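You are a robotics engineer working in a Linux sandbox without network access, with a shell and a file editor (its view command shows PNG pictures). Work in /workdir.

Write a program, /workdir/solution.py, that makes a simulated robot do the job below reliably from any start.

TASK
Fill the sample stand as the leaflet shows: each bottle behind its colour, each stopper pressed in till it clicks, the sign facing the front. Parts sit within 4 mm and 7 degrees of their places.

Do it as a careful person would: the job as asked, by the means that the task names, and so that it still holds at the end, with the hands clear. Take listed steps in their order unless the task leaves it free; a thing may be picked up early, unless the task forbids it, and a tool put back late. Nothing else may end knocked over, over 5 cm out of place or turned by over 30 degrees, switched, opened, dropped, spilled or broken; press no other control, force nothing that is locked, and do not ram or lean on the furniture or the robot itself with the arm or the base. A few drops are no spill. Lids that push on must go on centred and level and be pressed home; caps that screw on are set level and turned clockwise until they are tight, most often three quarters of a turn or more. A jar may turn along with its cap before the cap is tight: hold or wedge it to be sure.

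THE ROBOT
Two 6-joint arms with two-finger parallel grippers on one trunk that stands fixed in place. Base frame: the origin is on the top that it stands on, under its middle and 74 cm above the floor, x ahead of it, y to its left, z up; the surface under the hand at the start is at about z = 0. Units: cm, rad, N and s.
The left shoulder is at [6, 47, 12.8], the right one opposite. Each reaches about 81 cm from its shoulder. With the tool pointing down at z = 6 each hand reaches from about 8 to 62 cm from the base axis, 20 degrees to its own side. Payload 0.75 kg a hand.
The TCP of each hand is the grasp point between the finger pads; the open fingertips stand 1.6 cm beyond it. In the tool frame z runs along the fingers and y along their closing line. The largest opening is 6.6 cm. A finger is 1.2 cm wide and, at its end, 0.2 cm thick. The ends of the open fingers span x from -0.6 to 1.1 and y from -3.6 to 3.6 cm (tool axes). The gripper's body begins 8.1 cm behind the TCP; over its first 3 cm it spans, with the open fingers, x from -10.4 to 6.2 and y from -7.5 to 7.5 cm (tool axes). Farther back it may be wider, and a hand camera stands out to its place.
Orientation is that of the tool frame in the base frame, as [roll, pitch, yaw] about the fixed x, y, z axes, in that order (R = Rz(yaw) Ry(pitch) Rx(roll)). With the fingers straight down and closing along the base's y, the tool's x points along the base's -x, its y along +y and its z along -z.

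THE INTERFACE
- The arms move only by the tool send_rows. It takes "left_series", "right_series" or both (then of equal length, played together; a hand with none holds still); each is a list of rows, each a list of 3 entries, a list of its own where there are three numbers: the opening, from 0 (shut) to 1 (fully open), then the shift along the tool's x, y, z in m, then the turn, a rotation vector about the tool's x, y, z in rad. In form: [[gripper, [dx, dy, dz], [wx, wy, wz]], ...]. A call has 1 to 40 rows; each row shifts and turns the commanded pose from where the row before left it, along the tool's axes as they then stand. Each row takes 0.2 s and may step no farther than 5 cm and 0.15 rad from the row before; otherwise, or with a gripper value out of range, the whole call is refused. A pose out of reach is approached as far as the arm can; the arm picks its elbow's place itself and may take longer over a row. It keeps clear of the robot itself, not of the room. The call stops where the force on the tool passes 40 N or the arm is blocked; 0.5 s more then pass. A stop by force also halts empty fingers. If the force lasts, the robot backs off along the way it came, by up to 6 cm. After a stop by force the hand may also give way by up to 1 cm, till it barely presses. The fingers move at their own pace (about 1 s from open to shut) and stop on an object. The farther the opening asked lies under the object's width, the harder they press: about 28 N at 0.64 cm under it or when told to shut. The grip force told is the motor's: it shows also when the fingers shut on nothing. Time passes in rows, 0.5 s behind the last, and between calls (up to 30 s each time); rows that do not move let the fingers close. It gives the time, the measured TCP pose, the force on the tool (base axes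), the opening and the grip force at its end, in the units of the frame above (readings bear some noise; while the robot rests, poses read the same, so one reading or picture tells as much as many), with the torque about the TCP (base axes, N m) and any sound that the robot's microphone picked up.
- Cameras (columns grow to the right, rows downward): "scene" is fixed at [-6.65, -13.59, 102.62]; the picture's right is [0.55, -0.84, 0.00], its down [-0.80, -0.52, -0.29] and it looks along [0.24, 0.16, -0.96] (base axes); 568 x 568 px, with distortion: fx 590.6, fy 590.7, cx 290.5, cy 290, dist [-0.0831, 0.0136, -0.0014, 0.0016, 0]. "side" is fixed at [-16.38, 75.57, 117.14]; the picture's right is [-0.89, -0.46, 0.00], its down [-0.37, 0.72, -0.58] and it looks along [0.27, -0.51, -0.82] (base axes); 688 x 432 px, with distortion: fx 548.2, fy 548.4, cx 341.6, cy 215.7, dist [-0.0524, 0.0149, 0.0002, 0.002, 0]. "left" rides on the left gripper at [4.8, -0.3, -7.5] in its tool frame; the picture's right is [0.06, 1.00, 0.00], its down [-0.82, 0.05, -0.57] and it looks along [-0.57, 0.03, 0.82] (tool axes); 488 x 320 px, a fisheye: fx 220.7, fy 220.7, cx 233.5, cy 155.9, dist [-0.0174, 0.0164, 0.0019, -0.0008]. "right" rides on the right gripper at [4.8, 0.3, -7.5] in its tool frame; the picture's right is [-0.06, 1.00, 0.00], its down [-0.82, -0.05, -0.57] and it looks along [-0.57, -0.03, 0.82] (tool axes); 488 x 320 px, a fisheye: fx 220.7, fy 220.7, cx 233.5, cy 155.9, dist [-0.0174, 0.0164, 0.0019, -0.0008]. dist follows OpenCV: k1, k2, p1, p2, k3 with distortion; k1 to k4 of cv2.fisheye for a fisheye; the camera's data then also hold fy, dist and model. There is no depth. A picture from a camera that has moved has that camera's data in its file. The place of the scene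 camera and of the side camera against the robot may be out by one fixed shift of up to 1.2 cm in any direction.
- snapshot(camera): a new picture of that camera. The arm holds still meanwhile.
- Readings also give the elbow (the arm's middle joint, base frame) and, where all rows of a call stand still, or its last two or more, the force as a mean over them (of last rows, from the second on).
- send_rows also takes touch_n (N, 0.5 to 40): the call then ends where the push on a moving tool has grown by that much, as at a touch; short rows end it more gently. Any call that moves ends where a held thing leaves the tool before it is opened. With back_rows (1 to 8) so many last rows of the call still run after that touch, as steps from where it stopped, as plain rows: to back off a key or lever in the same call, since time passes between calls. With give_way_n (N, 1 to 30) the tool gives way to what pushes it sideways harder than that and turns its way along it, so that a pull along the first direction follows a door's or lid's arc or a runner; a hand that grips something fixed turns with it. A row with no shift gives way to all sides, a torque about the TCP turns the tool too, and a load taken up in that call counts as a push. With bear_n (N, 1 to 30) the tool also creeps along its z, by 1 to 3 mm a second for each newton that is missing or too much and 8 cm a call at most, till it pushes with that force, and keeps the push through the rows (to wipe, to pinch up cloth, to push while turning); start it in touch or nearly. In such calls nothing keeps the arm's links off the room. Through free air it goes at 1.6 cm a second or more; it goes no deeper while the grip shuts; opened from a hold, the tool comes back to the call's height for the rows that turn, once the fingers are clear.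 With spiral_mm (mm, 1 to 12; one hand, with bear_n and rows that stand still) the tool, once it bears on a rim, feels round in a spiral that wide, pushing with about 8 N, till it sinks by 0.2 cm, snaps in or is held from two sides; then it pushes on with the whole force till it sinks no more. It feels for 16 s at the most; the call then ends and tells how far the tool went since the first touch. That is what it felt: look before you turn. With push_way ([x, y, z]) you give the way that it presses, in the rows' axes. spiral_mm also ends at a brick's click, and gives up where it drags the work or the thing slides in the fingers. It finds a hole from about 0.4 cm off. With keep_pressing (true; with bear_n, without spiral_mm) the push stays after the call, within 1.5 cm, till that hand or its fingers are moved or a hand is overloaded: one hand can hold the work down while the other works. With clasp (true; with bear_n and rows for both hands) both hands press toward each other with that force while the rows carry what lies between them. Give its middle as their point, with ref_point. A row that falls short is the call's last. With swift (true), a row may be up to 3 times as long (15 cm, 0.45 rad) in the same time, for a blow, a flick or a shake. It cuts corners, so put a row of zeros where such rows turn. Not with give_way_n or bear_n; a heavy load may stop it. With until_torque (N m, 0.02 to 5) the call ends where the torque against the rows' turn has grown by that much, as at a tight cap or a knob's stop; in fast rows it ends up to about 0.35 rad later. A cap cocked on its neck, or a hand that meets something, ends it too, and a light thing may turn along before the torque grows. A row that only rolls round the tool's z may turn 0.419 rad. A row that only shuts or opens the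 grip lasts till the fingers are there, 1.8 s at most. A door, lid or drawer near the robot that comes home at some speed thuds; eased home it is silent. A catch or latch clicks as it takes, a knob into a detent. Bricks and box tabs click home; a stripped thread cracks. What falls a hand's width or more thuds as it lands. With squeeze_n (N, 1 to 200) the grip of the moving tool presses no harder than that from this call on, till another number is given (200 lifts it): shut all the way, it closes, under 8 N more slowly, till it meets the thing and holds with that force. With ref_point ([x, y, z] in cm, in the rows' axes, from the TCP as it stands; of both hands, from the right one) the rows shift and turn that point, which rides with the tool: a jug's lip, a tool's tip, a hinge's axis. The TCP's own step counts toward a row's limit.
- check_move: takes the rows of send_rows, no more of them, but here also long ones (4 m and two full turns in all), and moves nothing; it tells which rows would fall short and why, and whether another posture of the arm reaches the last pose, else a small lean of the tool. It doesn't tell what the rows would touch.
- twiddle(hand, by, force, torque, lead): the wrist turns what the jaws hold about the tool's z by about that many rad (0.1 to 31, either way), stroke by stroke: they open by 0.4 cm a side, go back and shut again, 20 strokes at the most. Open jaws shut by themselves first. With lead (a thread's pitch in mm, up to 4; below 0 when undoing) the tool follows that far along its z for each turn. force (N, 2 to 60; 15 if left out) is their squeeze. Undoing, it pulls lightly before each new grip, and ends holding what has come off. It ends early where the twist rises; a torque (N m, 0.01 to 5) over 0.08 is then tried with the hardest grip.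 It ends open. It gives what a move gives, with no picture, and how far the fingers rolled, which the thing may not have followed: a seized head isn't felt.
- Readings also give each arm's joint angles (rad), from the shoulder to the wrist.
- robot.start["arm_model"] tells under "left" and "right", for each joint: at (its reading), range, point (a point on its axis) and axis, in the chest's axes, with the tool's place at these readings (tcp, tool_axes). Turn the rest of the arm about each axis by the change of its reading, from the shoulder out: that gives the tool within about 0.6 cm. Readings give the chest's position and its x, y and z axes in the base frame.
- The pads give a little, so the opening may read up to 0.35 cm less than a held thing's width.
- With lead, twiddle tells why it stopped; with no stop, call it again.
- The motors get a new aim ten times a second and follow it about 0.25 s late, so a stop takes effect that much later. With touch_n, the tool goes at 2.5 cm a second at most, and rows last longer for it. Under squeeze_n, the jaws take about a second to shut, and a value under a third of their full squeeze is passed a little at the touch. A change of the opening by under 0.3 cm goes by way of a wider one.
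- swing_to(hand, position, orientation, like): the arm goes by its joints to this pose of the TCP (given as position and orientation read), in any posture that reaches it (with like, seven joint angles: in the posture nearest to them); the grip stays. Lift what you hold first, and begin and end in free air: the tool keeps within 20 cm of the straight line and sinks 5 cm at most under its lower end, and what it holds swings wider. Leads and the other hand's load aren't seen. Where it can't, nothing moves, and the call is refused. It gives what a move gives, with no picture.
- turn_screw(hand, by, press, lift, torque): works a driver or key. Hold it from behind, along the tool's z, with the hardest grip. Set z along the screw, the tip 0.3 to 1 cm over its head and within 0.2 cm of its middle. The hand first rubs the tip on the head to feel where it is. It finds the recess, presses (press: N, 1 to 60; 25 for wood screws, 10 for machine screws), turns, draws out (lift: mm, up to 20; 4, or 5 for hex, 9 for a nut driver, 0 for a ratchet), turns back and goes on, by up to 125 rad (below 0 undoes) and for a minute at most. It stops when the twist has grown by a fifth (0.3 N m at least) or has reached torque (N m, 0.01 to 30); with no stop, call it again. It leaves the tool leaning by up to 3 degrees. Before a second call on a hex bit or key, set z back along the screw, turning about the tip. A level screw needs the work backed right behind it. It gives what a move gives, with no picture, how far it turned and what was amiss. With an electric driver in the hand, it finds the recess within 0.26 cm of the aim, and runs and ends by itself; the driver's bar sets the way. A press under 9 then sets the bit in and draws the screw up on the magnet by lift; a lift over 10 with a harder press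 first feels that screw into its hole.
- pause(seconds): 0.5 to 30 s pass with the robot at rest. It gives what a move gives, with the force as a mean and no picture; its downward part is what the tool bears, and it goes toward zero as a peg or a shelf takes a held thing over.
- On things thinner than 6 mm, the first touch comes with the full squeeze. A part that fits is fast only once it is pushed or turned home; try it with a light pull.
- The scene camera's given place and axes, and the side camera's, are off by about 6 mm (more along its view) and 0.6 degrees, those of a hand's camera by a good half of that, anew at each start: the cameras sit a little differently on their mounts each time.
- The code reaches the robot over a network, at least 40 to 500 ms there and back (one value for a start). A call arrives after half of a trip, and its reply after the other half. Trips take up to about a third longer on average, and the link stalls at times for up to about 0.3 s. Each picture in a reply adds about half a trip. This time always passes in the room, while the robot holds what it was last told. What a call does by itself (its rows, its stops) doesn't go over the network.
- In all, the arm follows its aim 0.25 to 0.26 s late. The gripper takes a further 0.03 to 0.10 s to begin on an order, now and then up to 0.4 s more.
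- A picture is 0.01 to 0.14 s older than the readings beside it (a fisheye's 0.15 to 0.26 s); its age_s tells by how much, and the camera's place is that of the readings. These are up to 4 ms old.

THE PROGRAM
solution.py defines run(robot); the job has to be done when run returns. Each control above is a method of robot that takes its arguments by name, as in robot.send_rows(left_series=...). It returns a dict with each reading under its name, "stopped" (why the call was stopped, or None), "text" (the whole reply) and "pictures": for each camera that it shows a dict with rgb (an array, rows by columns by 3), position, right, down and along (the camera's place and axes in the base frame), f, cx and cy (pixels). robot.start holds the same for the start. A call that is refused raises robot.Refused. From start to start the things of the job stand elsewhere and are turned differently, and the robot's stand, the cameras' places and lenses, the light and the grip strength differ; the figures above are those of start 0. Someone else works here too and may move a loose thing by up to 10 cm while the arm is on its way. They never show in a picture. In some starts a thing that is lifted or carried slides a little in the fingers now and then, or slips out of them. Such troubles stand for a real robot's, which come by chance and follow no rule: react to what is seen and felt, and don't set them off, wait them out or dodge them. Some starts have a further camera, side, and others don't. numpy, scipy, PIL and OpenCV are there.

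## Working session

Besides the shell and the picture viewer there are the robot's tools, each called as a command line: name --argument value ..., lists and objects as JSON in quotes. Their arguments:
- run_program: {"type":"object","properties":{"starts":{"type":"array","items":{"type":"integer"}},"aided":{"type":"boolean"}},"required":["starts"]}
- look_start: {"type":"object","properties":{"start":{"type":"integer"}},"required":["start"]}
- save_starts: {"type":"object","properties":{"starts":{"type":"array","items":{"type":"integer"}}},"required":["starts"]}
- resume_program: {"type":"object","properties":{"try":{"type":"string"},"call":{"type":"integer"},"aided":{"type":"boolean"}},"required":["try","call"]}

Start 0 reads:
t: 0.0
left_position: [30.71, 17.46, 24.37]
left_orientation: [3.126, -0.014, 3.138]
left_wrist_force: [-0.9, 0.2, 0.4]
left_moment: [0.0, -0.02, -0.02]
left_width: 6.61
left_gripper_force: 0.0
left_joint angles: [0.873, 0.103, 0.0, 1.389, 0.002, 1.672, 0.867]
left_elbow: [11.8, 40.1, 41.99]
right_position: [32.84, -12.83, 26.92]
right_orientation: [-3.124, -0.014, -3.137]
right_wrist_force: [-0.2, -0.3, -0.7]
right_moment: [-0.02, 0.03, -0.04]
right_width: 6.61
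right_gripper_force: 0.1
right_joint angles: [0.906, 0.311, 0.0, 1.014, 0.002, 1.84, 0.899]
right_elbow: [15.1, -35.3, 39.6]
chest position: [0.0, -0.0, 12.8]
chest axes: [[1.0, -0.0002, 0.0], [0.0002, 1.0, 0.0], [0.0, 0.0, 1.0]]
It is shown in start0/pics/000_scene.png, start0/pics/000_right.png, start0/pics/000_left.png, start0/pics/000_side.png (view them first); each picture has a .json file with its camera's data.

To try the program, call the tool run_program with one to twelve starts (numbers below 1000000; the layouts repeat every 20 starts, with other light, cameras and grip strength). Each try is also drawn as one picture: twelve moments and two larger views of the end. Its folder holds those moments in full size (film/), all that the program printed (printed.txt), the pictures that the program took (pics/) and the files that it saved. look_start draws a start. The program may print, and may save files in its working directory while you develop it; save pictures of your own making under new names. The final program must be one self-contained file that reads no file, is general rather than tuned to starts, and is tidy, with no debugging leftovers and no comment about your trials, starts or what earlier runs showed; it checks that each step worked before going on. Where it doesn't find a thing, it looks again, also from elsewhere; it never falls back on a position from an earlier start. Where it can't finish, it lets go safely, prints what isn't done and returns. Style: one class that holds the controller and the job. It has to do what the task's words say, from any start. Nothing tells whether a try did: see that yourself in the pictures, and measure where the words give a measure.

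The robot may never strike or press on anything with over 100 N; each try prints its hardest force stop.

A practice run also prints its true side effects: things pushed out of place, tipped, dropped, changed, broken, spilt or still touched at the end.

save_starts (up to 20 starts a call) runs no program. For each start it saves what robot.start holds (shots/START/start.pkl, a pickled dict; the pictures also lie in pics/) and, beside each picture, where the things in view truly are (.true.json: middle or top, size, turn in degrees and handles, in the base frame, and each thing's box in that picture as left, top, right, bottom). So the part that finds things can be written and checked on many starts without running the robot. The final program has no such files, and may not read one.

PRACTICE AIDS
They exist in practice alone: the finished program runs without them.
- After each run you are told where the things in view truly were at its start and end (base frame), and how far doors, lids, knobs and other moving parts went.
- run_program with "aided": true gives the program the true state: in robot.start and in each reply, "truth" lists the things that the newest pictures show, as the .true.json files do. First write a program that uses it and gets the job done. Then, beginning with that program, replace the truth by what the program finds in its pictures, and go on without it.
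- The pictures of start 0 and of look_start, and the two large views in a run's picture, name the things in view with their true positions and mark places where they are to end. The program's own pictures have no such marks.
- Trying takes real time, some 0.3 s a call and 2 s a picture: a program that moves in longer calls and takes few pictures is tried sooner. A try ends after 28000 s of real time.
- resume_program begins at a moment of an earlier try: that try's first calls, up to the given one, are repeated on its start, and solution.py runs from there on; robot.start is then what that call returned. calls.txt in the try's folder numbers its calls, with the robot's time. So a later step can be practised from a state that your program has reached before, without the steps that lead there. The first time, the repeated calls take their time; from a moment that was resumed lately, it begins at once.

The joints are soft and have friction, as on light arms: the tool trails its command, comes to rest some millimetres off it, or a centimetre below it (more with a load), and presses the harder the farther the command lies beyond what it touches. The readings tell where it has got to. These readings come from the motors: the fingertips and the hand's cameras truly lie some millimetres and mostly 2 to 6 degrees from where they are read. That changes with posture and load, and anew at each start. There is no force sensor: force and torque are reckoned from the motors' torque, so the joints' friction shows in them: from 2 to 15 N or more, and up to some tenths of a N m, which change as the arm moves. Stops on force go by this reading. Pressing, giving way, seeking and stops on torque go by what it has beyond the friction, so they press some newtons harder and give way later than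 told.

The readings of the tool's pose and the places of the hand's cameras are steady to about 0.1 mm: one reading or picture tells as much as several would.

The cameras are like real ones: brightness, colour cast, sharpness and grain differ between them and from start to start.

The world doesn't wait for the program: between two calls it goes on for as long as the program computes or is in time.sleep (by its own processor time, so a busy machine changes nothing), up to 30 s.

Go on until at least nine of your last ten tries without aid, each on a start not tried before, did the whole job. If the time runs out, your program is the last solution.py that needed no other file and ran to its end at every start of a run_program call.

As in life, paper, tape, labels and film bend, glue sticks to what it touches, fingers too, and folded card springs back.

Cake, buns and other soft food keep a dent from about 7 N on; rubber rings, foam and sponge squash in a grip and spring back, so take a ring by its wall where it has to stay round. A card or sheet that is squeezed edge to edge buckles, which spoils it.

```bash
cd /workdir; ls -laR . | head -60; nproc; free -g; python3 -c "import numpy, scipy, cv2, PIL; print(numpy.__version__, scipy.__version__, cv2.__version__, PIL.__version__)"; python3 --version; pip list 2>/dev/null
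```

```text
.:
total 16
drwxr-xr-x  4 agent agent 4096 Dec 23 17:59 .
drwxr-xr-x 22 root  root  4096 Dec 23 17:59 ..
drwxr-xr-x  2 agent agent 4096 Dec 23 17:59 pics
drwxr-xr-x  3 agent agent 4096 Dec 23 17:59 start0

./pics:
total 8
drwxr-xr-x 2 agent agent 4096 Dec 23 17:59 .
drwxr-xr-x 4 agent agent 4096 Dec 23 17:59 ..

./start0:
total 12
drwxr-xr-x 3 agent agent 4096 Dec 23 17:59 .
drwxr-xr-x 4 agent agent 4096 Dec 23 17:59 ..
drwxr-xr-x 2 agent agent 4096 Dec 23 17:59 pics

./start0/pics:
total 1460
drwxr-xr-x 2 agent agent   4096 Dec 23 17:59 .
drwxr-xr-x 3 agent agent   4096 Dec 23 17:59 ..
-rw-r--r-- 1 agent agent    271 Jan  1  1970 000_left.json
-rw-r--r-- 1 agent agent 219429 Jan  1  1970 000_left.png
-rw-r--r-- 1 agent agent    275 Jan  1  1970 000_right.json
-rw-r--r-- 1 agent agent 257858 Jan  1  1970 000_right.png
-rw-r--r-- 1 agent agent    275 Jan  1  1970 000_scene.json
-rw-r--r-- 1 agent agent 522380 Jan  1  1970 000_scene.png
-rw-r--r-- 1 agent agent    272 Jan  1  1970 000_side.json
-rw-r--r-- 1 agent agent 465839 Jan  1  1970 000_side.png
2
               total        used        free      shared  buff/cache   available
Mem:               3           0           3           0           0           3
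Swap:              0           0           0
2.3.5 1.16.1 4.12.0 12.3.0
Python 3.13.15
```

View /workdir/start0/pics/000_scene.png

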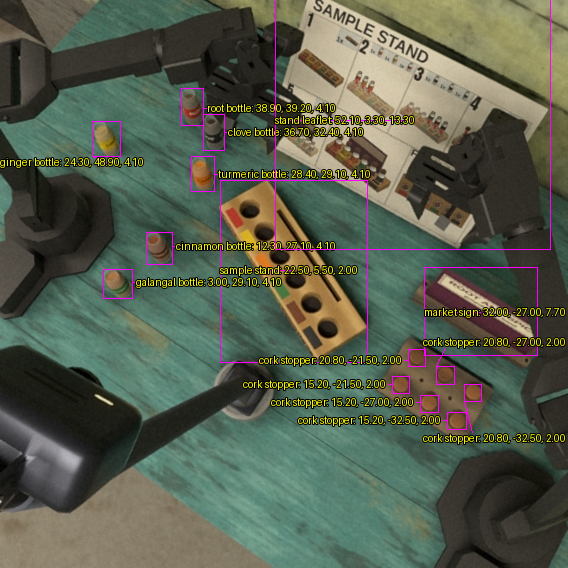

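View /workdir/start0/pics/000_right.png

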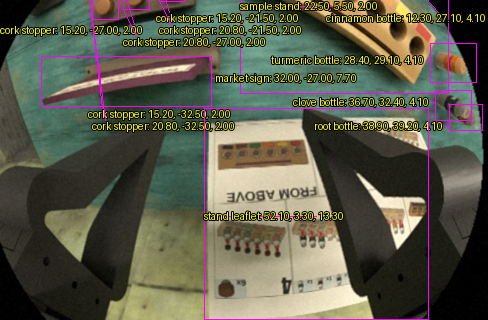

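View /workdir/start0/pics/000_left.png

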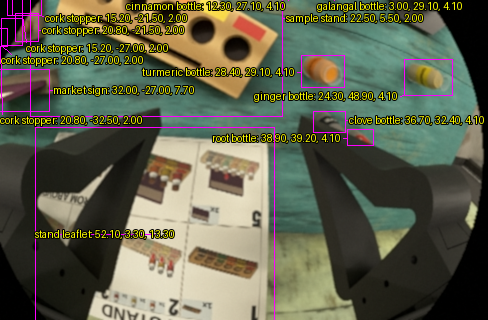

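View /workdir/start0/pics/000_side.png

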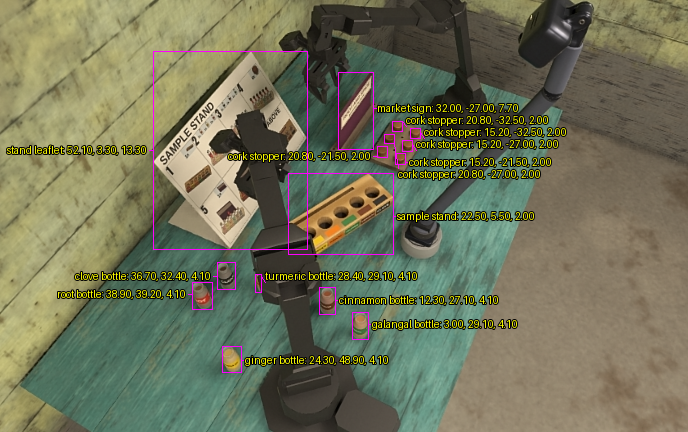

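save_starts --starts '[0,1,2,3,4,5,6,7,8,9,10,11,12,13,14,15,16,17,18,19]'

```text
shots/0: start.pkl, pics/000_scene.true.json, pics/000_right.true.json, pics/000_left.true.json, pics/000_side.true.json
shots/1: start.pkl, pics/000_scene.true.json, pics/000_right.true.json, pics/000_left.true.json, pics/000_side.true.json
shots/2: start.pkl, pics/000_scene.true.json, pics/000_right.true.json, pics/000_left.true.json, pics/000_side.true.json
shots/3: start.pkl, pics/000_scene.true.json, pics/000_right.true.json, pics/000_left.true.json, pics/000_side.true.json
shots/4: start.pkl, pics/000_scene.true.json, pics/000_right.true.json, pics/000_left.true.json, pics/000_side.true.json
shots/5: start.pkl, pics/000_scene.true.json, pics/000_right.true.json, pics/000_left.true.json, pics/000_side.true.json
shots/6: start.pkl, pics/000_scene.true.json, pics/000_right.true.json, pics/000_left.true.json, pics/000_side.true.json
shots/7: start.pkl, pics/000_scene.true.json, pics/000_right.true.json, pics/000_left.true.json, pics/000_side.true.json
shots/8: start.pkl, pics/000_scene.true.json, pics/000_right.true.json, pics/000_left.true.json, pics/000_side.true.json
shots/9: start.pkl, pics/000_scene.true.json, pics/000_right.true.json, pics/000_left.true.json, pics/000_side.true.json
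shots/10: start.pkl, pics/000_scene.true.json, pics/000_right.true.json, pics/000_left.true.json, pics/000_side.true.json
shots/11: start.pkl, pics/000_scene.true.json, pics/000_right.true.json, pics/000_left.true.json, pics/000_side.true.json
shots/12: start.pkl, pics/000_scene.true.json, pics/000_right.true.json, pics/000_left.true.json, pics/000_side.true.json
shots/13: start.pkl, pics/000_scene.true.json, pics/000_right.true.json, pics/000_left.true.json, pics/000_side.true.json
shots/14: start.pkl, pics/000_scene.true.json, pics/000_right.true.json, pics/000_left.true.json, pics/000_side.true.json
shots/15: start.pkl, pics/000_scene.true.json, pics/000_right.true.json, pics/000_left.true.json, pics/000_side.true.json
shots/16: start.pkl, pics/000_scene.true.json, pics/000_right.true.json, pics/000_left.true.json, pics/000_side.true.json
shots/17: start.pkl, pics/000_scene.true.json, pics/000_right.true.json, pics/000_left.true.json, pics/000_side.true.json
shots/18: start.pkl, pics/000_scene.true.json, pics/000_right.true.json, pics/000_left.true.json, pics/000_side.true.json
shots/19: start.pkl, pics/000_scene.true.json, pics/000_right.true.json, pics/000_left.true.json, pics/000_side.true.json
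```

```bash
cd /workdir; cat start0/pics/*.json; echo; ls -R shots | head -40
```

```text
{"position": [26.06, 17.15, 32.01], "right": [-0.055, 0.9983, 0.0163], "down": [0.8248, 0.0362, 0.5642], "along": [0.5628, 0.0445, -0.8254], "f": 220.7, "cx": 233.5, "cy": 155.9, "fy": 220.7, "dist": [-0.0174, 0.0164, 0.0019, -0.0008], "model": "fisheye", "age_s": 0.167}{"position": [28.21, -12.39, 34.41], "right": [0.0543, 0.9984, -0.0184], "down": [0.8246, -0.0345, 0.5647], "along": [0.5632, -0.0458, -0.8251], "f": 220.7, "cx": 233.5, "cy": 155.9, "fy": 220.7, "dist": [-0.0174, 0.0164, 0.0019, -0.0008], "model": "fisheye", "age_s": 0.201}{"position": [-6.65, -13.59, 102.62], "right": [0.5474, -0.8369, 0.0], "down": [-0.8011, -0.524, -0.2893], "along": [0.2421, 0.1584, -0.9572], "f": 590.6, "cx": 290.5, "cy": 290.0, "fy": 590.7, "dist": [-0.0831, 0.0136, -0.0014, 0.0016, 0], "model": "radial", "age_s": 0.049}{"position": [-16.38, 75.57, 117.14], "right": [-0.8887, -0.4584, 0.0], "down": [-0.374, 0.725, -0.5783], "along": [0.2651, -0.514, -0.8158], "f": 548.2, "cx": 341.6, "cy": 215.7, "fy": 548.4, "dist": [-0.0524, 0.0149, 0.0002, 0.002, 0], "model": "radial", "age_s": 0.106}
shots:
0
1
10
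11
12
13
14
15
16
17
18
19
2
3
4
5
6
7
8
9

shots/0:
pics
start.pkl

shots/0/pics:
000_left.json
000_left.png
000_left.true.json
000_right.json
000_right.png
000_right.true.json
000_scene.json
000_scene.png
000_scene.true.json
000_side.json
000_side.png
000_side.true.json
```

```bash
cd /workdir; cat shots/0/pics/000_scene.true.json; echo; python3 -c "
import pickle
s=pickle.load(open('shots/0/start.pkl','rb'))
for k,v in s.items():
    if k=='pictures':
        for c,p in v.items(): print(c,{a:(b if a!='rgb' else b.shape) for a,b in p.items()})
    else: print(k,repr(v))
"
```

```text
{"time_s": 0.0, "things": [{"name": "sample stand", "centre": [22.5, 5.5, 2.0], "size": [33.0, 10.4, 4.0], "yaw": -115.0, "tilt": 0, "foot_top_z": [0.0, 4.0], "box": [220, 180, 367, 362]}, {"name": "root bottle", "centre": [38.9, 39.2, 4.1], "size": [3.4, 3.4, 8.2], "yaw": 3.0, "tilt": 0, "foot_top_z": [0.0, 8.2], "box": [181, 88, 203, 125]}, {"name": "ginger bottle", "centre": [24.3, 48.9, 4.1], "size": [3.4, 3.4, 8.2], "yaw": 22.0, "tilt": 0, "foot_top_z": [0.0, 8.2], "box": [92, 121, 120, 156]}, {"name": "turmeric bottle", "centre": [28.4, 29.1, 4.1], "size": [3.4, 3.4, 8.2], "yaw": -13.0, "tilt": 0, "foot_top_z": [0.0, 8.2], "box": [191, 156, 214, 191]}, {"name": "galangal bottle", "centre": [3.0, 29.1, 4.1], "size": [3.4, 3.4, 8.2], "yaw": -30.0, "tilt": 0, "foot_top_z": [0.0, 8.2], "box": [103, 269, 132, 298]}, {"name": "cinnamon bottle", "centre": [12.3, 27.1, 4.1], "size": [3.4, 3.4, 8.2], "yaw": -13.0, "tilt": 0, "foot_top_z": [0.0, 8.2], "box": [146, 232, 172, 264]}, {"name": "clove bottle", "centre": [36.7, 32.4, 4.1], "size": [3.4, 3.4, 8.2], "yaw": 65.0, "tilt": 0, "foot_top_z": [0.0, 8.2], "box": [203, 114, 224, 150]}, {"name": "market sign", "centre": [32.0, -27.0, 7.7], "size":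 [20.0, 0.8, 14.5], "yaw": -90.0, "tilt": 0, "foot_top_z": [0.4, 14.9], "box": [424, 267, 537, 355]}, {"name": "cork stopper", "centre": [15.2, -21.5, 2.0], "size": [2.7, 2.7, 2.6], "yaw": -90.0, "tilt": 0, "foot_top_z": [0.7, 3.3], "box": [392, 376, 409, 393]}, {"name": "cork stopper", "centre": [20.8, -21.5, 2.0], "size": [2.7, 2.7, 2.6], "yaw": -90.0, "tilt": 0, "foot_top_z": [0.7, 3.3], "box": [408, 349, 425, 366]}, {"name": "cork stopper", "centre": [15.2, -27.0, 2.0], "size": [2.7, 2.7, 2.6], "yaw": -90.0, "tilt": 0, "foot_top_z": [0.7, 3.3], "box": [420, 395, 438, 412]}, {"name": "cork stopper", "centre": [20.8, -27.0, 2.0], "size": [2.7, 2.7, 2.6], "yaw": -90.0, "tilt": 0, "foot_top_z": [0.7, 3.3], "box": [436, 366, 454, 384]}, {"name": "cork stopper", "centre": [15.2, -32.5, 2.0], "size": [2.7, 2.7, 2.6], "yaw": -90.0, "tilt": 0, "foot_top_z": [0.7, 3.3], "box": [447, 412, 466, 429]}, {"name": "cork stopper", "centre": [20.8, -32.5, 2.0], "size": [2.7, 2.7, 2.6], "yaw": -90.0, "tilt": 0, "foot_top_z": [0.7, 3.3], "box": [464, 384, 481, 401]}, {"name": "stand leaflet", "centre": [52.1, 3.3, 13.3], "size": [42.0, 19.3, 26.5], "yaw": -88.0, "tilt": 0, "foot_top_z": [0.0, 26.5], "box": [275, -9, 550, 249]}]}
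stopped None
text 't: 0.0\nleft_position: [30.71, 17.46, 24.37]\nleft_orientation: [3.126, -0.014, 3.138]\nleft_wrist_force: [-0.9, 0.2, 0.4]\nleft_moment: [0.0, -0.02, -0.02]\nleft_width: 6.61\nleft_gripper_force: 0.0\nleft_joint angles: [0.873, 0.103, 0.0, 1.389, 0.002, 1.672, 0.867]\nleft_elbow: [11.8, 40.1, 41.99]\nright_position: [32.84, -12.83, 26.92]\nright_orientation: [-3.124, -0.014, -3.137]\nright_wrist_force: [-0.2, -0.3, -0.7]\nright_moment: [-0.02, 0.03, -0.04]\nright_width: 6.61\nright_gripper_force: 0.1\nright_joint angles: [0.906, 0.311, 0.0, 1.014, 0.002, 1.84, 0.899]\nright_elbow: [15.1, -35.3, 39.6]\nchest position: [0.0, -0.0, 12.8]\nchest axes: [[1.0, -0.0002, 0.0], [0.0002, 1.0, 0.0], [0.0, 0.0, 1.0]]'
t 0.0
left_position [30.71, 17.46, 24.37]
left_orientation [3.126, -0.014, 3.138]
left_wrist_force [-0.9, 0.2, 0.4]
left_moment [0.0, -0.02, -0.02]
left_width 6.61
left_gripper_force 0.0
left_joint angles [0.873, 0.103, 0.0, 1.389, 0.002, 1.672, 0.867]
left_elbow [11.8, 40.1, 41.99]
right_position [32.84, -12.83, 26.92]
right_orientation [-3.124, -0.014, -3.137]
right_wrist_force [-0.2, -0.3, -0.7]
right_moment [-0.02, 0.03, -0.04]
right_width 6.61
right_gripper_force 0.1
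right_joint angles [0.906, 0.311, 0.0, 1.014, 0.002, 1.84, 0.899]
right_elbow [15.1, -35.3, 39.6]
chest position [0.0, -0.0, 12.8]
chest axes [[1.0, -0.0002, 0.0], [0.0002, 1.0, 0.0], [0.0, 0.0, 1.0]]
scene {'position': array([ -6.65, -13.59, 102.62]), 'right': array([ 0.5474, -0.8369,  0.    ]), 'down': array([-0.8011, -0.524 , -0.2893]), 'along': array([ 0.2421,  0.1584, -0.9572]), 'f': 590.6, 'cx': 290.5, 'cy': 290.0, 'fy': 590.7, 'dist': array([-0.0831,  0.0136, -0.0014,  0.0016,  0.    ]), 'model': 'radial', 'age_s': 0.049, 'rgb': (568, 568, 3)}
right {'position': array([ 28.21, -12.39,  34.41]), 'right': array([ 0.0543,  0.9984, -0.0184]), 'down': array([ 0.8246, -0.0345,  0.5647]), 'along': array([ 0.5632, -0.0458, -0.8251]), 'f': 220.7, 'cx': 233.5, 'cy': 155.9, 'fy': 220.7, 'dist': array([-0.0174,  0.0164,  0.0019, -0.0008]), 'model': 'fisheye', 'age_s': 0.201, 'rgb': (320, 488, 3)}
left {'position': array([26.06, 17.15, 32.01]), 'right': array([-0.055 ,  0.9983,  0.0163]), 'down': array([0.8248, 0.0362, 0.5642]), 'along': array([ 0.5628,  0.0445, -0.8254]), 'f': 220.7, 'cx': 233.5, 'cy': 155.9, 'fy': 220.7, 'dist': array([-0.0174,  0.0164,  0.0019, -0.0008]), 'model': 'fisheye', 'age_s': 0.167, 'rgb': (320, 488, 3)}
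side {'position': array([-16.38,  75.57, 117.14]), 'right': array([-0.8887, -0.4584,  0.    ]), 'down': array([-0.374 ,  0.725 , -0.5783]), 'along': array([ 0.2651, -0.514 , -0.8158]), 'f': 548.2, 'cx': 341.6, 'cy': 215.7, 'fy': 548.4, 'dist': array([-0.0524,  0.0149,  0.0002,  0.002 ,  0.    ]), 'model': 'radial', 'age_s': 0.106, 'rgb': (432, 688, 3)}
arm_model {'left': {'at': [0.87301, 0.10385, 0.0, 1.38876, 0.00122, 1.67115, 0.8683], 'range': [[-3.05433, 3.05433], [-1.81514, 1.22173], [0.0, 0.0], [0.03491, 3.10669], [-3.05433, 3.05433], [-1.8326, 2.19911], [-3.05433, 3.05433]], 'point': [[6.0, 47.0, -4.8], [6.0, 47.0, 0.0], [6.0, 47.0, 0.0], [11.8, 40.08, 29.23], [24.61, 24.8, 30.79], [31.02, 17.16, 31.57], [30.86, 17.33, 21.1]], 'axis': [[0.0, 0.0, -1.0], [0.7662, 0.6425, 0.0], [0.0, 0.0, 0.0], [0.7662, 0.6425, 0.0], [-0.6406, 0.7639, -0.0782], [0.7663, 0.6425, -0.0013], [0.0152, -0.0162, 0.9998]], 'slides': [False, False, False, False, False, False, False], 'tcp': [30.72, 17.49, 11.6], 'tool_axes': [[-0.9999, 0.004, 0.0145], [0.0042, 0.9999, 0.0161], [-0.0144, 0.0162, -0.9998]]}, 'right': {'at': [0.90513, 0.3098, 0.0, 1.01456, 0.00122, 1.83975, 0.89867], 'range': [[-3.05433, 3.05433], [-1.81514, 1.22173], [0.0, 0.0], [0.03491, 3.10669], [-3.05433, 3.05433], [-1.8326, 2.19911], [-3.05433, 3.05433]], 'point': [[6.0, -47.0, -4.8], [6.0, -47.0, 0.0], [6.0, -47.0, 0.0], [15.15, -35.34, 26.76], [27.13, -20.09, 31.64], [33.12, -12.46, 34.07], [32.96, -12.64, 23.6]], 'axis': [[0.0, 0.0, 1.0], [-0.7865, 0.6175, 0.0], [0.0, 0.0, 0.0], [-0.7865, 0.6175, 0.0], [0.5989, 0.7628, 0.2438], [-0.7867, 0.6173, 0.0012], [-0.0149, -0.017, -0.9997]], 'slides': [False, False, False, False, False, False, False], 'tcp': [32.83, -12.8, 14.1], 'tool_axes': [[-0.9999, -0.006, 0.0142], [-0.0062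, 0.9998, -0.017], [-0.0141, -0.017, -0.9998]]}}
```

```bash
cd /workdir; mkdir -p v; python3 -c "
from PIL import Image
for k in range(2):
    W=Image.new('RGB',(568*3,568*2))
    for i in range(6):
        W.paste(Image.open(f'shots/{k*6+i}/pics/000_scene.png'),((i%3)*568,(i//3)*568))
    W.save(f'v/sc{k}.png')
"
```

```text
(no output)
```

View /workdir/v/sc0.png

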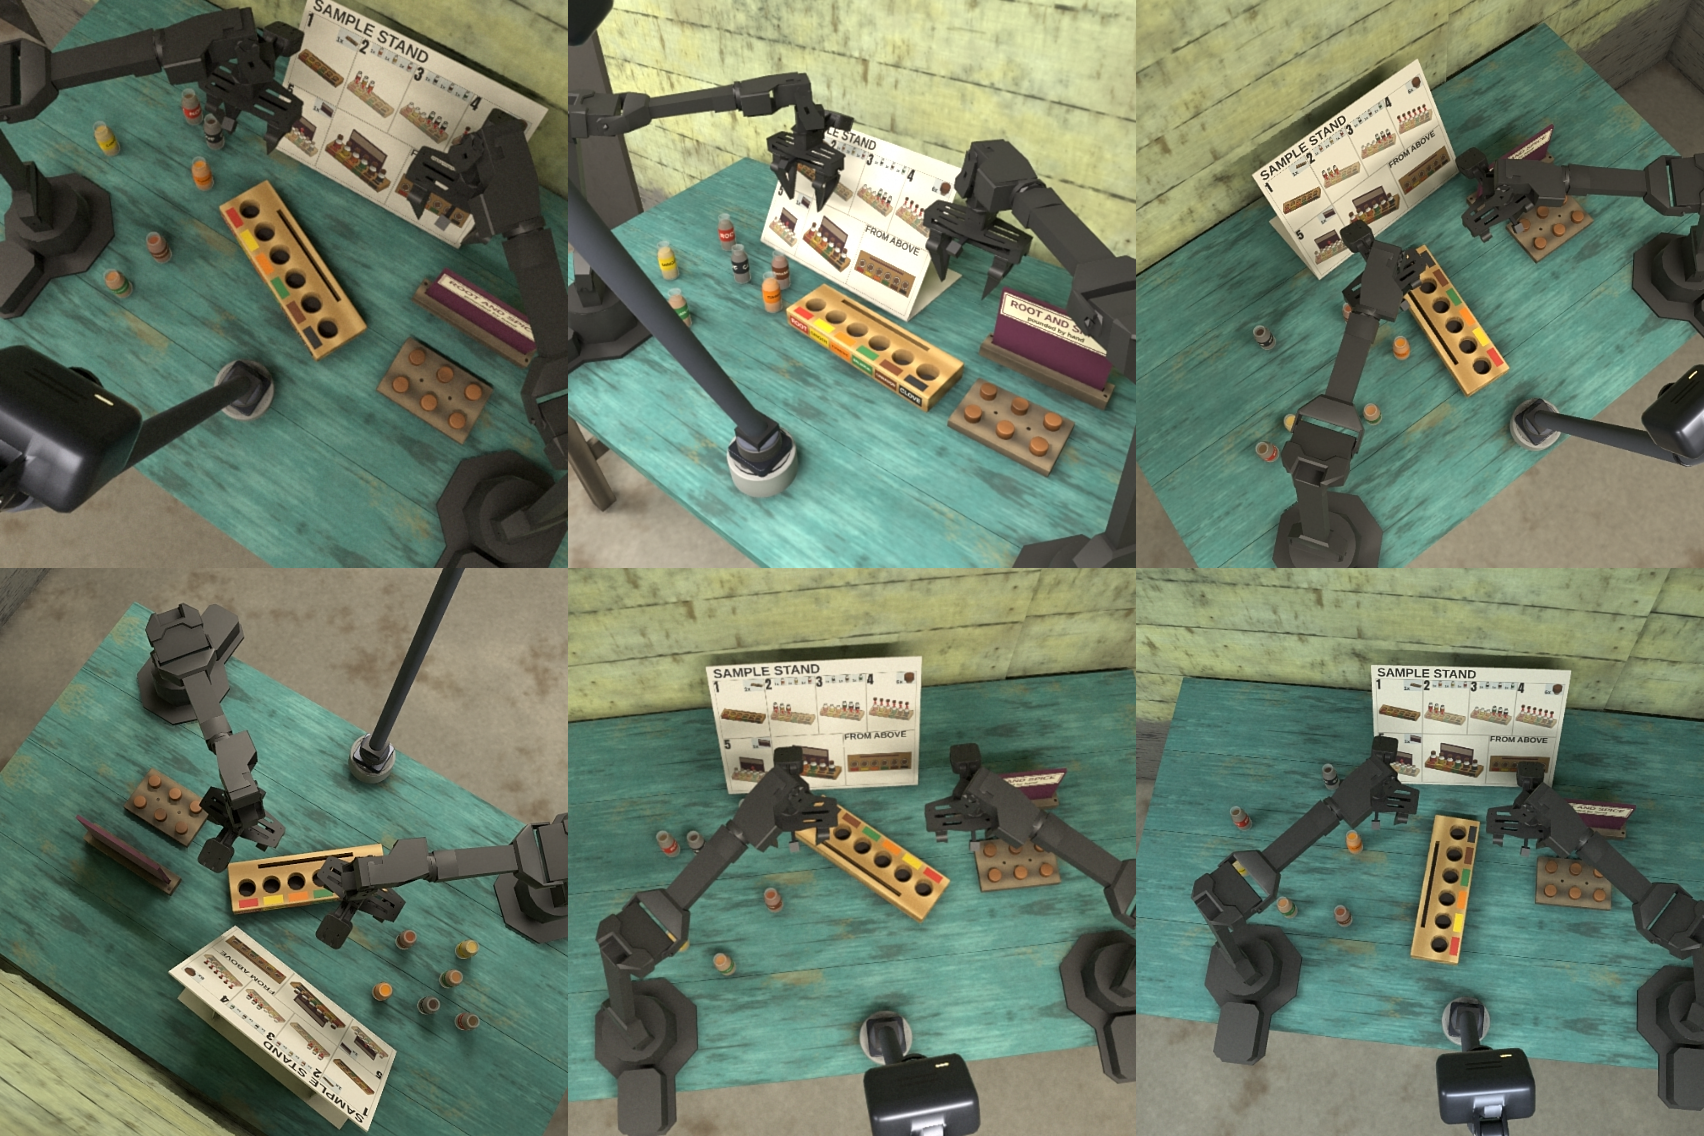

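```bash
cd /workdir; python3 -c "
import json,glob,pickle
for s in range(20):
    T={}
    for f in glob.glob(f'shots/{s}/pics/*.true.json'):
        for t in json.load(open(f))['things']:
            T[(t['name'],tuple(t['centre']))]=t
    st=pickle.load(open(f'shots/{s}/start.pkl','rb'))
    print('==',s,st['left_position'],st['right_position'],st['pictures']['scene']['position'],st['pictures']['scene']['rgb'].shape,st['arm_model']['left']['point'][1],st['chest position'])
    out=[]
    ck=[]
    for k in sorted(T):
        t=T[k]
        if 'cork' in t['name']: ck.append(t['centre'][:2]); cy=(t['yaw'],t['size'],t['foot_top_z'])
        elif 'bottle' in t['name']: out.append(t['name'][:4]+str(t['centre'][:2])); bs=t['size']
        else: print('  ',t['name'],t['centre'],t['size'],t['yaw'])
    print('  ',' '.join(out),bs); print('  ',len(ck),ck[0],ck[-1],cy)
"
```

```text
== 0 [30.71, 17.46, 24.37] [32.84, -12.83, 26.92] [ -6.65 -13.59 102.62] (568, 568, 3) [6.0, 47.0, 0.0] [0.0, -0.0, 12.8]
   market sign [32.0, -27.0, 7.7] [20.0, 0.8, 14.5] -90.0
   sample stand [22.5, 5.5, 2.0] [33.0, 10.4, 4.0] -115.0
   stand leaflet [52.1, 3.3, 13.3] [42.0, 19.3, 26.5] -88.0
   cinn[12.3, 27.1] clov[36.7, 32.4] gala[3.0, 29.1] ging[24.3, 48.9] root[38.9, 39.2] turm[28.4, 29.1] [3.4, 3.4, 8.2]
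   6 [15.2, -32.5] [20.8, -21.5] (-90.0, [2.7, 2.7, 2.6], [0.7, 3.3])
== 1 [36.63, 20.12, 22.26] [31.79, -15.28, 22.2] [-33.22 -39.89  73.9 ] (568, 568, 3) [6.0, 47.0, 0.0] [0.01, -0.02, 12.81]
   market sign [42.0, -27.0, 7.7] [20.0, 0.8, 14.5] -90.0
   sample stand [29.7, 1.1, 2.0] [33.0, 10.4, 4.0] -96.0
   stand leaflet [51.4, 19.5, 13.3] [42.0, 19.3, 26.5] -96.0
   cinn[35.0, 26.8] clov[31.6, 35.0] gala[14.6, 34.5] ging[23.7, 48.6] root[38.4, 45.9] turm[28.4, 23.4] [3.4, 3.4, 8.2]
   6 [25.2, -32.5] [30.8, -21.5] (-90.0, [2.7, 2.7, 2.6], [0.7, 3.3])
== 2 [33.2, 11.95, 22.24] [32.26, -14.0, 22.34] [ -5.79  30.22 138.31] (568, 568, 3) [6.0, 47.0, 0.0] [0.01, -0.01, 12.79]
   market sign [47.0, -32.0, 7.7] [20.0, 0.8, 14.5] -90.0
   sample stand [28.9, 1.0, 2.0] [33.0, 10.4, 4.0] -5.0
   stand leaflet [64.3, -2.9, 13.3] [42.0, 19.3, 26.5] -86.0
   cinn[41.3, 16.6] clov[48.0, 34.2] gala[21.3, 25.2] ging[28.9, 39.0] root[27.6, 46.4] turm[29.0, 12.4] [3.4, 3.4, 8.2]
   6 [30.2, -37.5] [35.8, -26.5] (-90.0, [2.7, 2.7, 2.6], [0.7, 3.3])
== 3 [32.71, 13.24, 22.29] [33.42, -10.86, 22.27] [ 60.52  14.77 141.62] (568, 568, 3) [6.0, 47.0, 0.0] [0.02, -0.02, 12.79]
   market sign [47.0, -32.0, 7.7] [20.0, 0.8, 14.5] -90.0
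   sample stand [30.7, 2.4, 2.0] [33.0, 10.4, 4.0] 130.0
   stand leaflet [58.7, 14.5, 13.3] [42.0, 19.3, 26.5] -96.0
   cinn[31.0, 26.4] clov[40.2, 36.9] gala[33.1, 38.1] ging[26.1, 38.0] root[38.9, 45.1] turm[42.7, 27.5] [3.4, 3.4, 8.2]
   6 [30.2, -37.5] [35.8, -26.5] (-90.0, [2.7, 2.7, 2.6], [0.7, 3.3])
== 4 [33.28, 12.0, 26.36] [30.83, -17.17, 26.54] [ -9.51   5.77 135.07] (568, 568, 3) [6.0, 47.0, 0.0] [-0.01, -0.0, 12.81]
   market sign [47.0, -32.0, 7.7] [20.0, 0.8, 14.5] -90.0
   sample stand [37.1, -1.3, 2.0] [33.0, 10.4, 4.0] 48.0
   stand leaflet [64.4, 6.7, 13.3] [42.0, 19.3, 26.5] -93.0
   cinn[29.5, 19.6] clov[43.4, 34.7] gala[17.4, 30.2] ging[23.2, 39.5] root[44.2, 41.0] turm[49.5, 23.7] [3.4, 3.4, 8.2]
   6 [30.2, -37.5] [35.8, -26.5] (-90.0, [2.7, 2.7, 2.6], [0.7, 3.3])
== 5 [36.01, 21.18, 22.31] [34.36, -7.28, 22.2] [-10.03   6.29 139.74] (568, 568, 3) [6.0, 47.0, 0.0] [-0.0, -0.0, 12.81]
   market sign [47.0, -22.0, 7.7] [20.0, 0.8, 14.5] -90.0
   sample stand [28.6, 6.7, 2.0] [33.0, 10.4, 4.0] -4.0
   stand leaflet [64.6, 5.5, 13.3] [42.0, 19.3, 26.5] -86.0
   cinn[19.7, 28.6] clov[52.5, 36.3] gala[20.3, 41.3] ging[28.9, 53.3] root[40.0, 55.5] turm[36.9, 28.5] [3.4, 3.4, 8.2]
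   6 [30.2, -27.5] [35.8, -16.5] (-90.0, [2.7, 2.7, 2.6], [0.7, 3.3])
== 6 [32.24, 14.28, 22.32] [32.72, -13.16, 26.37] [ 64.85 -11.76 102.94] (568, 568, 3) [6.0, 47.0, 0.0] [-0.01, -0.01, 12.78]
   market sign [47.0, -32.0, 7.7] [20.0, 0.8, 14.5] -90.0
   sample stand [33.4, 2.4, 2.0] [33.0, 10.4, 4.0] 48.0
   stand leaflet [64.1, 1.8, 13.3] [42.0, 19.3, 26.5] -86.0
   cinn[33.9, 26.8] clov[38.0, 35.7] gala[24.5, 32.3] ging[21.5, 41.5] root[49.1, 42.9] turm[40.5, 28.1] [3.4, 3.4, 8.2]
   6 [30.2, -37.5] [35.8, -26.5] (-90.0, [2.7, 2.7, 2.6], [0.7, 3.3])
== 7 [33.69, 31.02, 29.74] [28.63, 0.51, 22.1] [ 21.04 -12.06 141.66] (568, 568, 3) [6.0, 47.0, 0.0] [0.01, -0.03, 12.78]
   market sign [42.0, -17.0, 7.7] [20.0, 0.8, 14.5] -90.0
   sample stand [27.3, 13.9, 2.0] [33.0, 10.4, 4.0] -86.0
   stand leaflet [53.9, 24.4, 13.3] [42.0, 19.3, 26.5] -100.0
   cinn[23.0, 44.0] clov[30.8, 45.1] gala[20.1, 35.3] ging[15.8, 58.1] root[41.3, 53.4] turm[34.3, 38.7] [3.4, 3.4, 8.2]
   6 [25.2, -22.5] [30.8, -11.5] (-90.0, [2.7, 2.7, 2.6], [0.7, 3.3])
== 8 [31.25, 27.95, 29.16] [39.47, -47.0, 20.22] [-15.46 -33.2  141.81] (568, 568, 3) [6.0, 47.0, 0.0] [-0.01, -0.01, 12.8]
   market sign [37.0, -22.0, 7.7] [20.0, 0.8, 14.5] -90.0
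   sample stand [25.8, 5.8, 2.0] [33.0, 10.4, 4.0] -97.0
   stand leaflet [51.5, 23.4, 13.3] [42.0, 19.3, 26.5] -83.0
   cinn[18.3, 35.8] clov[22.7, 43.5] gala[8.8, 33.4] ging[25.5, 53.9] root[37.4, 54.3] turm[28.1, 37.7] [3.4, 3.4, 8.2]
   6 [20.2, -27.5] [25.8, -16.5] (-90.0, [2.7, 2.7, 2.6], [0.7, 3.3])
== 9 [34.46, 7.46, 22.14] [29.72, -19.14, 27.28] [-12.53   8.14 136.55] (568, 568, 3) [6.0, 47.0, 0.0] [-0.01, 0.01, 12.78]
   market sign [42.0, -37.0, 7.7] [20.0, 0.8, 14.5] -90.0
   sample stand [30.7, -11.7, 2.0] [33.0, 10.4, 4.0] 144.0
   stand leaflet [59.4, -2.5, 13.3] [42.0, 19.3, 26.5] -90.0
   cinn[37.3, 6.0] clov[35.0, 32.8] gala[15.7, 26.5] ging[20.1, 37.3] root[43.2, 27.8] turm[33.5, 19.7] [3.4, 3.4, 8.2]
   6 [25.2, -42.5] [30.8, -31.5] (-90.0, [2.7, 2.7, 2.6], [0.7, 3.3])
== 10 [30.09, 37.6, 29.42] [39.47, -46.98, 20.22] [-22.85 -62.32 124.74] (568, 568, 3) [6.0, 47.0, 0.0] [0.01, 0.02, 12.8]
   market sign [47.0, -17.0, 7.7] [20.0, 0.8, 14.5] -90.0
   sample stand [31.9, 17.4, 2.0] [33.0, 10.4, 4.0] 19.0
   stand leaflet [64.5, 19.9, 13.3] [42.0, 19.3, 26.5] -92.0
   cinn[35.1, 41.0] clov[40.1, 50.8] gala[42.4, 34.4] ging[22.6, 52.0] root[48.7, 56.2] turm[26.0, 32.3] [3.4, 3.4, 8.2]
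   6 [30.2, -22.5] [35.8, -11.5] (-90.0, [2.7, 2.7, 2.6], [0.7, 3.3])
== 11 [31.82, 15.53, 26.53] [31.22, -16.48, 27.63] [ 21.53 -32.6  101.98] (568, 568, 3) [6.0, 47.0, 0.0] [-0.01, 0.01, 12.81]
   market sign [47.0, -32.0, 7.7] [20.0, 0.8, 14.5] -90.0
   sample stand [30.1, 2.7, 2.0] [33.0, 10.4, 4.0] -147.0
   stand leaflet [60.5, 0.0, 13.3] [42.0, 19.3, 26.5] -90.0
   cinn[34.7, 24.7] clov[46.4, 32.4] gala[32.5, 33.7] ging[21.1, 39.8] root[52.4, 32.6] turm[42.1, 25.7] [3.4, 3.4, 8.2]
   6 [30.2, -37.5] [35.8, -26.5] (-90.0, [2.7, 2.7, 2.6], [0.7, 3.3])
== 12 [34.82, 23.11, 22.42] [34.18, -8.13, 22.23] [ 29.75 -17.67 143.28] (568, 568, 3) [6.0, 47.0, 0.0] [0.02, -0.01, 12.79]
   market sign [47.0, -27.0, 7.7] [20.0, 0.8, 14.5] -90.0
   sample stand [35.4, 7.8, 2.0] [33.0, 10.4, 4.0] 24.0
   stand leaflet [66.6, 2.8, 13.3] [42.0, 19.3, 26.5] -88.0
   cinn[22.6, 28.6] clov[33.5, 31.7] gala[30.2, 39.8] ging[18.6, 37.4] root[52.8, 46.5] turm[44.5, 27.7] [3.4, 3.4, 8.2]
   6 [30.2, -32.5] [35.8, -21.5] (-90.0, [2.7, 2.7, 2.6], [0.7, 3.3])
== 13 [28.39, 5.56, 26.96] [33.14, -25.51, 26.06] [ 16.18   5.22 107.37] (568, 568, 3) [6.0, 47.0, 0.0] [0.0, 0.02, 12.81]
   market sign [37.0, -37.0, 7.7] [20.0, 0.8, 14.5] -90.0
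   sample stand [27.1, -2.0, 2.0] [33.0, 10.4, 4.0] -96.0
   stand leaflet [52.0, 7.2, 13.3] [42.0, 19.3, 26.5] -77.0
   cinn[15.7, 14.9] clov[29.7, 30.3] gala[16.3, 33.4] ging[22.6, 36.7] root[41.8, 34.8] turm[27.2, 21.4] [3.4, 3.4, 8.2]
   6 [20.2, -42.5] [25.8, -31.5] (-90.0, [2.7, 2.7, 2.6], [0.7, 3.3])
== 14 [38.75, 35.94, 22.33] [34.37, -7.17, 22.04] [ 56.45 -63.58  62.29] (568, 568, 3) [6.0, 47.0, 0.0] [-0.01, -0.01, 12.79]
   market sign [47.0, -22.0, 7.7] [20.0, 0.8, 14.5] -90.0
   sample stand [35.1, 9.6, 2.0] [33.0, 10.4, 4.0] -105.0
   stand leaflet [61.2, 21.8, 13.3] [42.0, 19.3, 26.5] -86.0
   cinn[25.4, 32.2] clov[46.6, 46.0] gala[35.1, 47.0] ging[27.6, 51.5] root[38.5, 56.1] turm[37.9, 35.3] [3.4, 3.4, 8.2]
   6 [30.2, -27.5] [35.8, -16.5] (-90.0, [2.7, 2.7, 2.6], [0.7, 3.3])
== 15 [37.47, 41.4, 27.3] [28.64, -2.42, 22.14] [ 32.22 -18.81 103.44] (568, 568, 3) [6.0, 47.0, 0.0] [-0.0, 0.0, 12.8]
   market sign [47.0, -17.0, 7.7] [20.0, 0.8, 14.5] -90.0
   sample stand [29.9, 17.1, 2.0] [33.0, 10.4, 4.0] -133.0
   stand leaflet [63.0, 23.5, 13.3] [42.0, 19.3, 26.5] -97.0
   cinn[30.1, 40.4] clov[33.5, 50.0] gala[22.4, 44.8] ging[24.8, 51.9] root[51.3, 53.5] turm[46.2, 38.3] [3.4, 3.4, 8.2]
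   6 [30.2, -22.5] [35.8, -11.5] (-90.0, [2.7, 2.7, 2.6], [0.7, 3.3])
== 16 [33.29, 11.75, 26.53] [31.6, -15.57, 22.28] [ 14.88  18.63 143.02] (568, 568, 3) [6.0, 47.0, 0.0] [-0.0, -0.01, 12.81]
   market sign [37.0, -32.0, 7.7] [20.0, 0.8, 14.5] -90.0
   sample stand [30.7, -0.6, 2.0] [33.0, 10.4, 4.0] -85.0
   stand leaflet [54.2, 8.8, 13.3] [42.0, 19.3, 26.5] -81.0
   cinn[8.9, 11.8] clov[37.9, 28.2] gala[15.5, 31.7] ging[31.6, 39.3] root[38.1, 43.3] turm[29.9, 25.5] [3.4, 3.4, 8.2]
   6 [20.2, -37.5] [25.8, -26.5] (-90.0, [2.7, 2.7, 2.6], [0.7, 3.3])
== 17 [31.65, 15.65, 22.28] [33.93, -9.17, 22.19] [ 63.1  -64.85  66.95] (568, 568, 3) [6.0, 47.0, 0.0] [0.01, -0.01, 12.79]
   market sign [47.0, -27.0, 7.7] [20.0, 0.8, 14.5] -90.0
   sample stand [35.6, 4.4, 2.0] [33.0, 10.4, 4.0] -111.0
   stand leaflet [62.9, 20.6, 13.3] [42.0, 19.3, 26.5] -102.0
   cinn[19.0, 27.0] clov[41.9, 36.5] gala[35.4, 32.0] ging[19.7, 42.0] root[50.3, 49.7] turm[33.5, 25.5] [3.4, 3.4, 8.2]
   6 [30.2, -32.5] [35.8, -21.5] (-90.0, [2.7, 2.7, 2.6], [0.7, 3.3])
== 18 [34.43, 23.67, 22.4] [34.21, -7.98, 22.21] [ 17.12 -38.94 134.78] (568, 568, 3) [6.0, 47.0, 0.0] [0.02, 0.01, 12.78]
   market sign [42.0, -27.0, 7.7] [20.0, 0.8, 14.5] -90.0
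   sample stand [26.0, 8.4, 2.0] [33.0, 10.4, 4.0] 89.0
   stand leaflet [60.1, 8.6, 13.3] [42.0, 19.3, 26.5] -85.0
   cinn[38.4, 24.7] clov[34.8, 39.3] gala[18.3, 36.3] ging[25.1, 45.5] root[41.9, 34.2] turm[32.1, 29.1] [3.4, 3.4, 8.2]
   6 [25.2, -32.5] [30.8, -21.5] (-90.0, [2.7, 2.7, 2.6], [0.7, 3.3])
== 19 [32.94, 12.72, 22.29] [31.76, -15.2, 22.34] [ -2.93  -4.12 105.28] (568, 568, 3) [6.0, 47.0, 0.0] [-0.01, -0.0, 12.8]
   market sign [37.0, -32.0, 7.7] [20.0, 0.8, 14.5] -90.0
   sample stand [24.6, -3.3, 2.0] [33.0, 10.4, 4.0] -99.0
   stand leaflet [47.8, 5.1, 13.3] [42.0, 19.3, 26.5] -92.0
   cinn[22.4, 24.0] clov[36.7, 30.9] gala[22.3, 34.6] ging[11.3, 29.7] root[30.5, 38.9] turm[29.2, 22.2] [3.4, 3.4, 8.2]
   6 [20.2, -37.5] [25.8, -26.5] (-90.0, [2.7, 2.7, 2.6], [0.7, 3.3])
```

View /workdir/v/sc1.png

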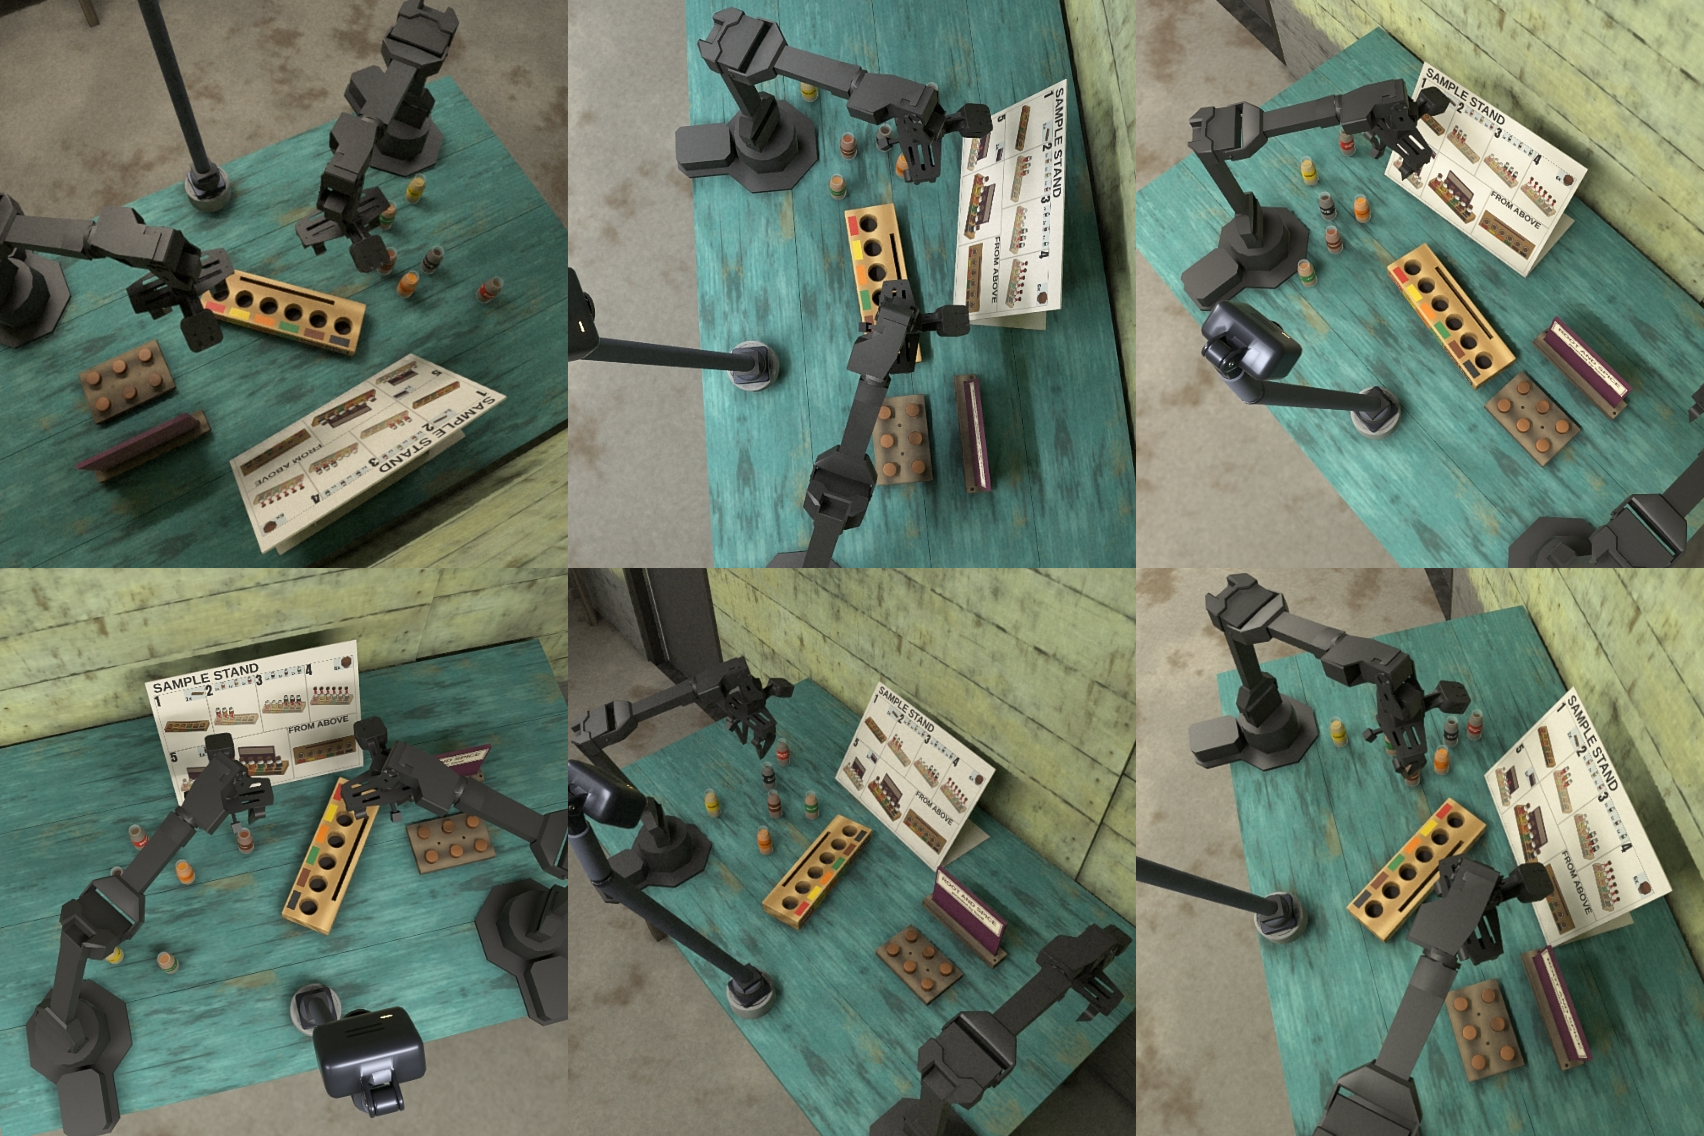

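```bash
cd /workdir; python3 -c "
from PIL import Image
W=Image.new('RGB',(568*4,568*2))
for i in range(8):
    W.paste(Image.open(f'shots/{12+i}/pics/000_scene.png'),((i%4)*568,(i//4)*568))
W.save(f'v/sc2.png')
W=Image.new('RGB',(488*4,320*4))
for i in range(8):
  for j,c in enumerate(['left','right']):
    W.paste(Image.open(f'shots/{i}/pics/000_{c}.png'),(((i%2)*2+j)*488,(i//2)*320))
W.save(f'v/h0.png')
"
```

```text
(no output)
```

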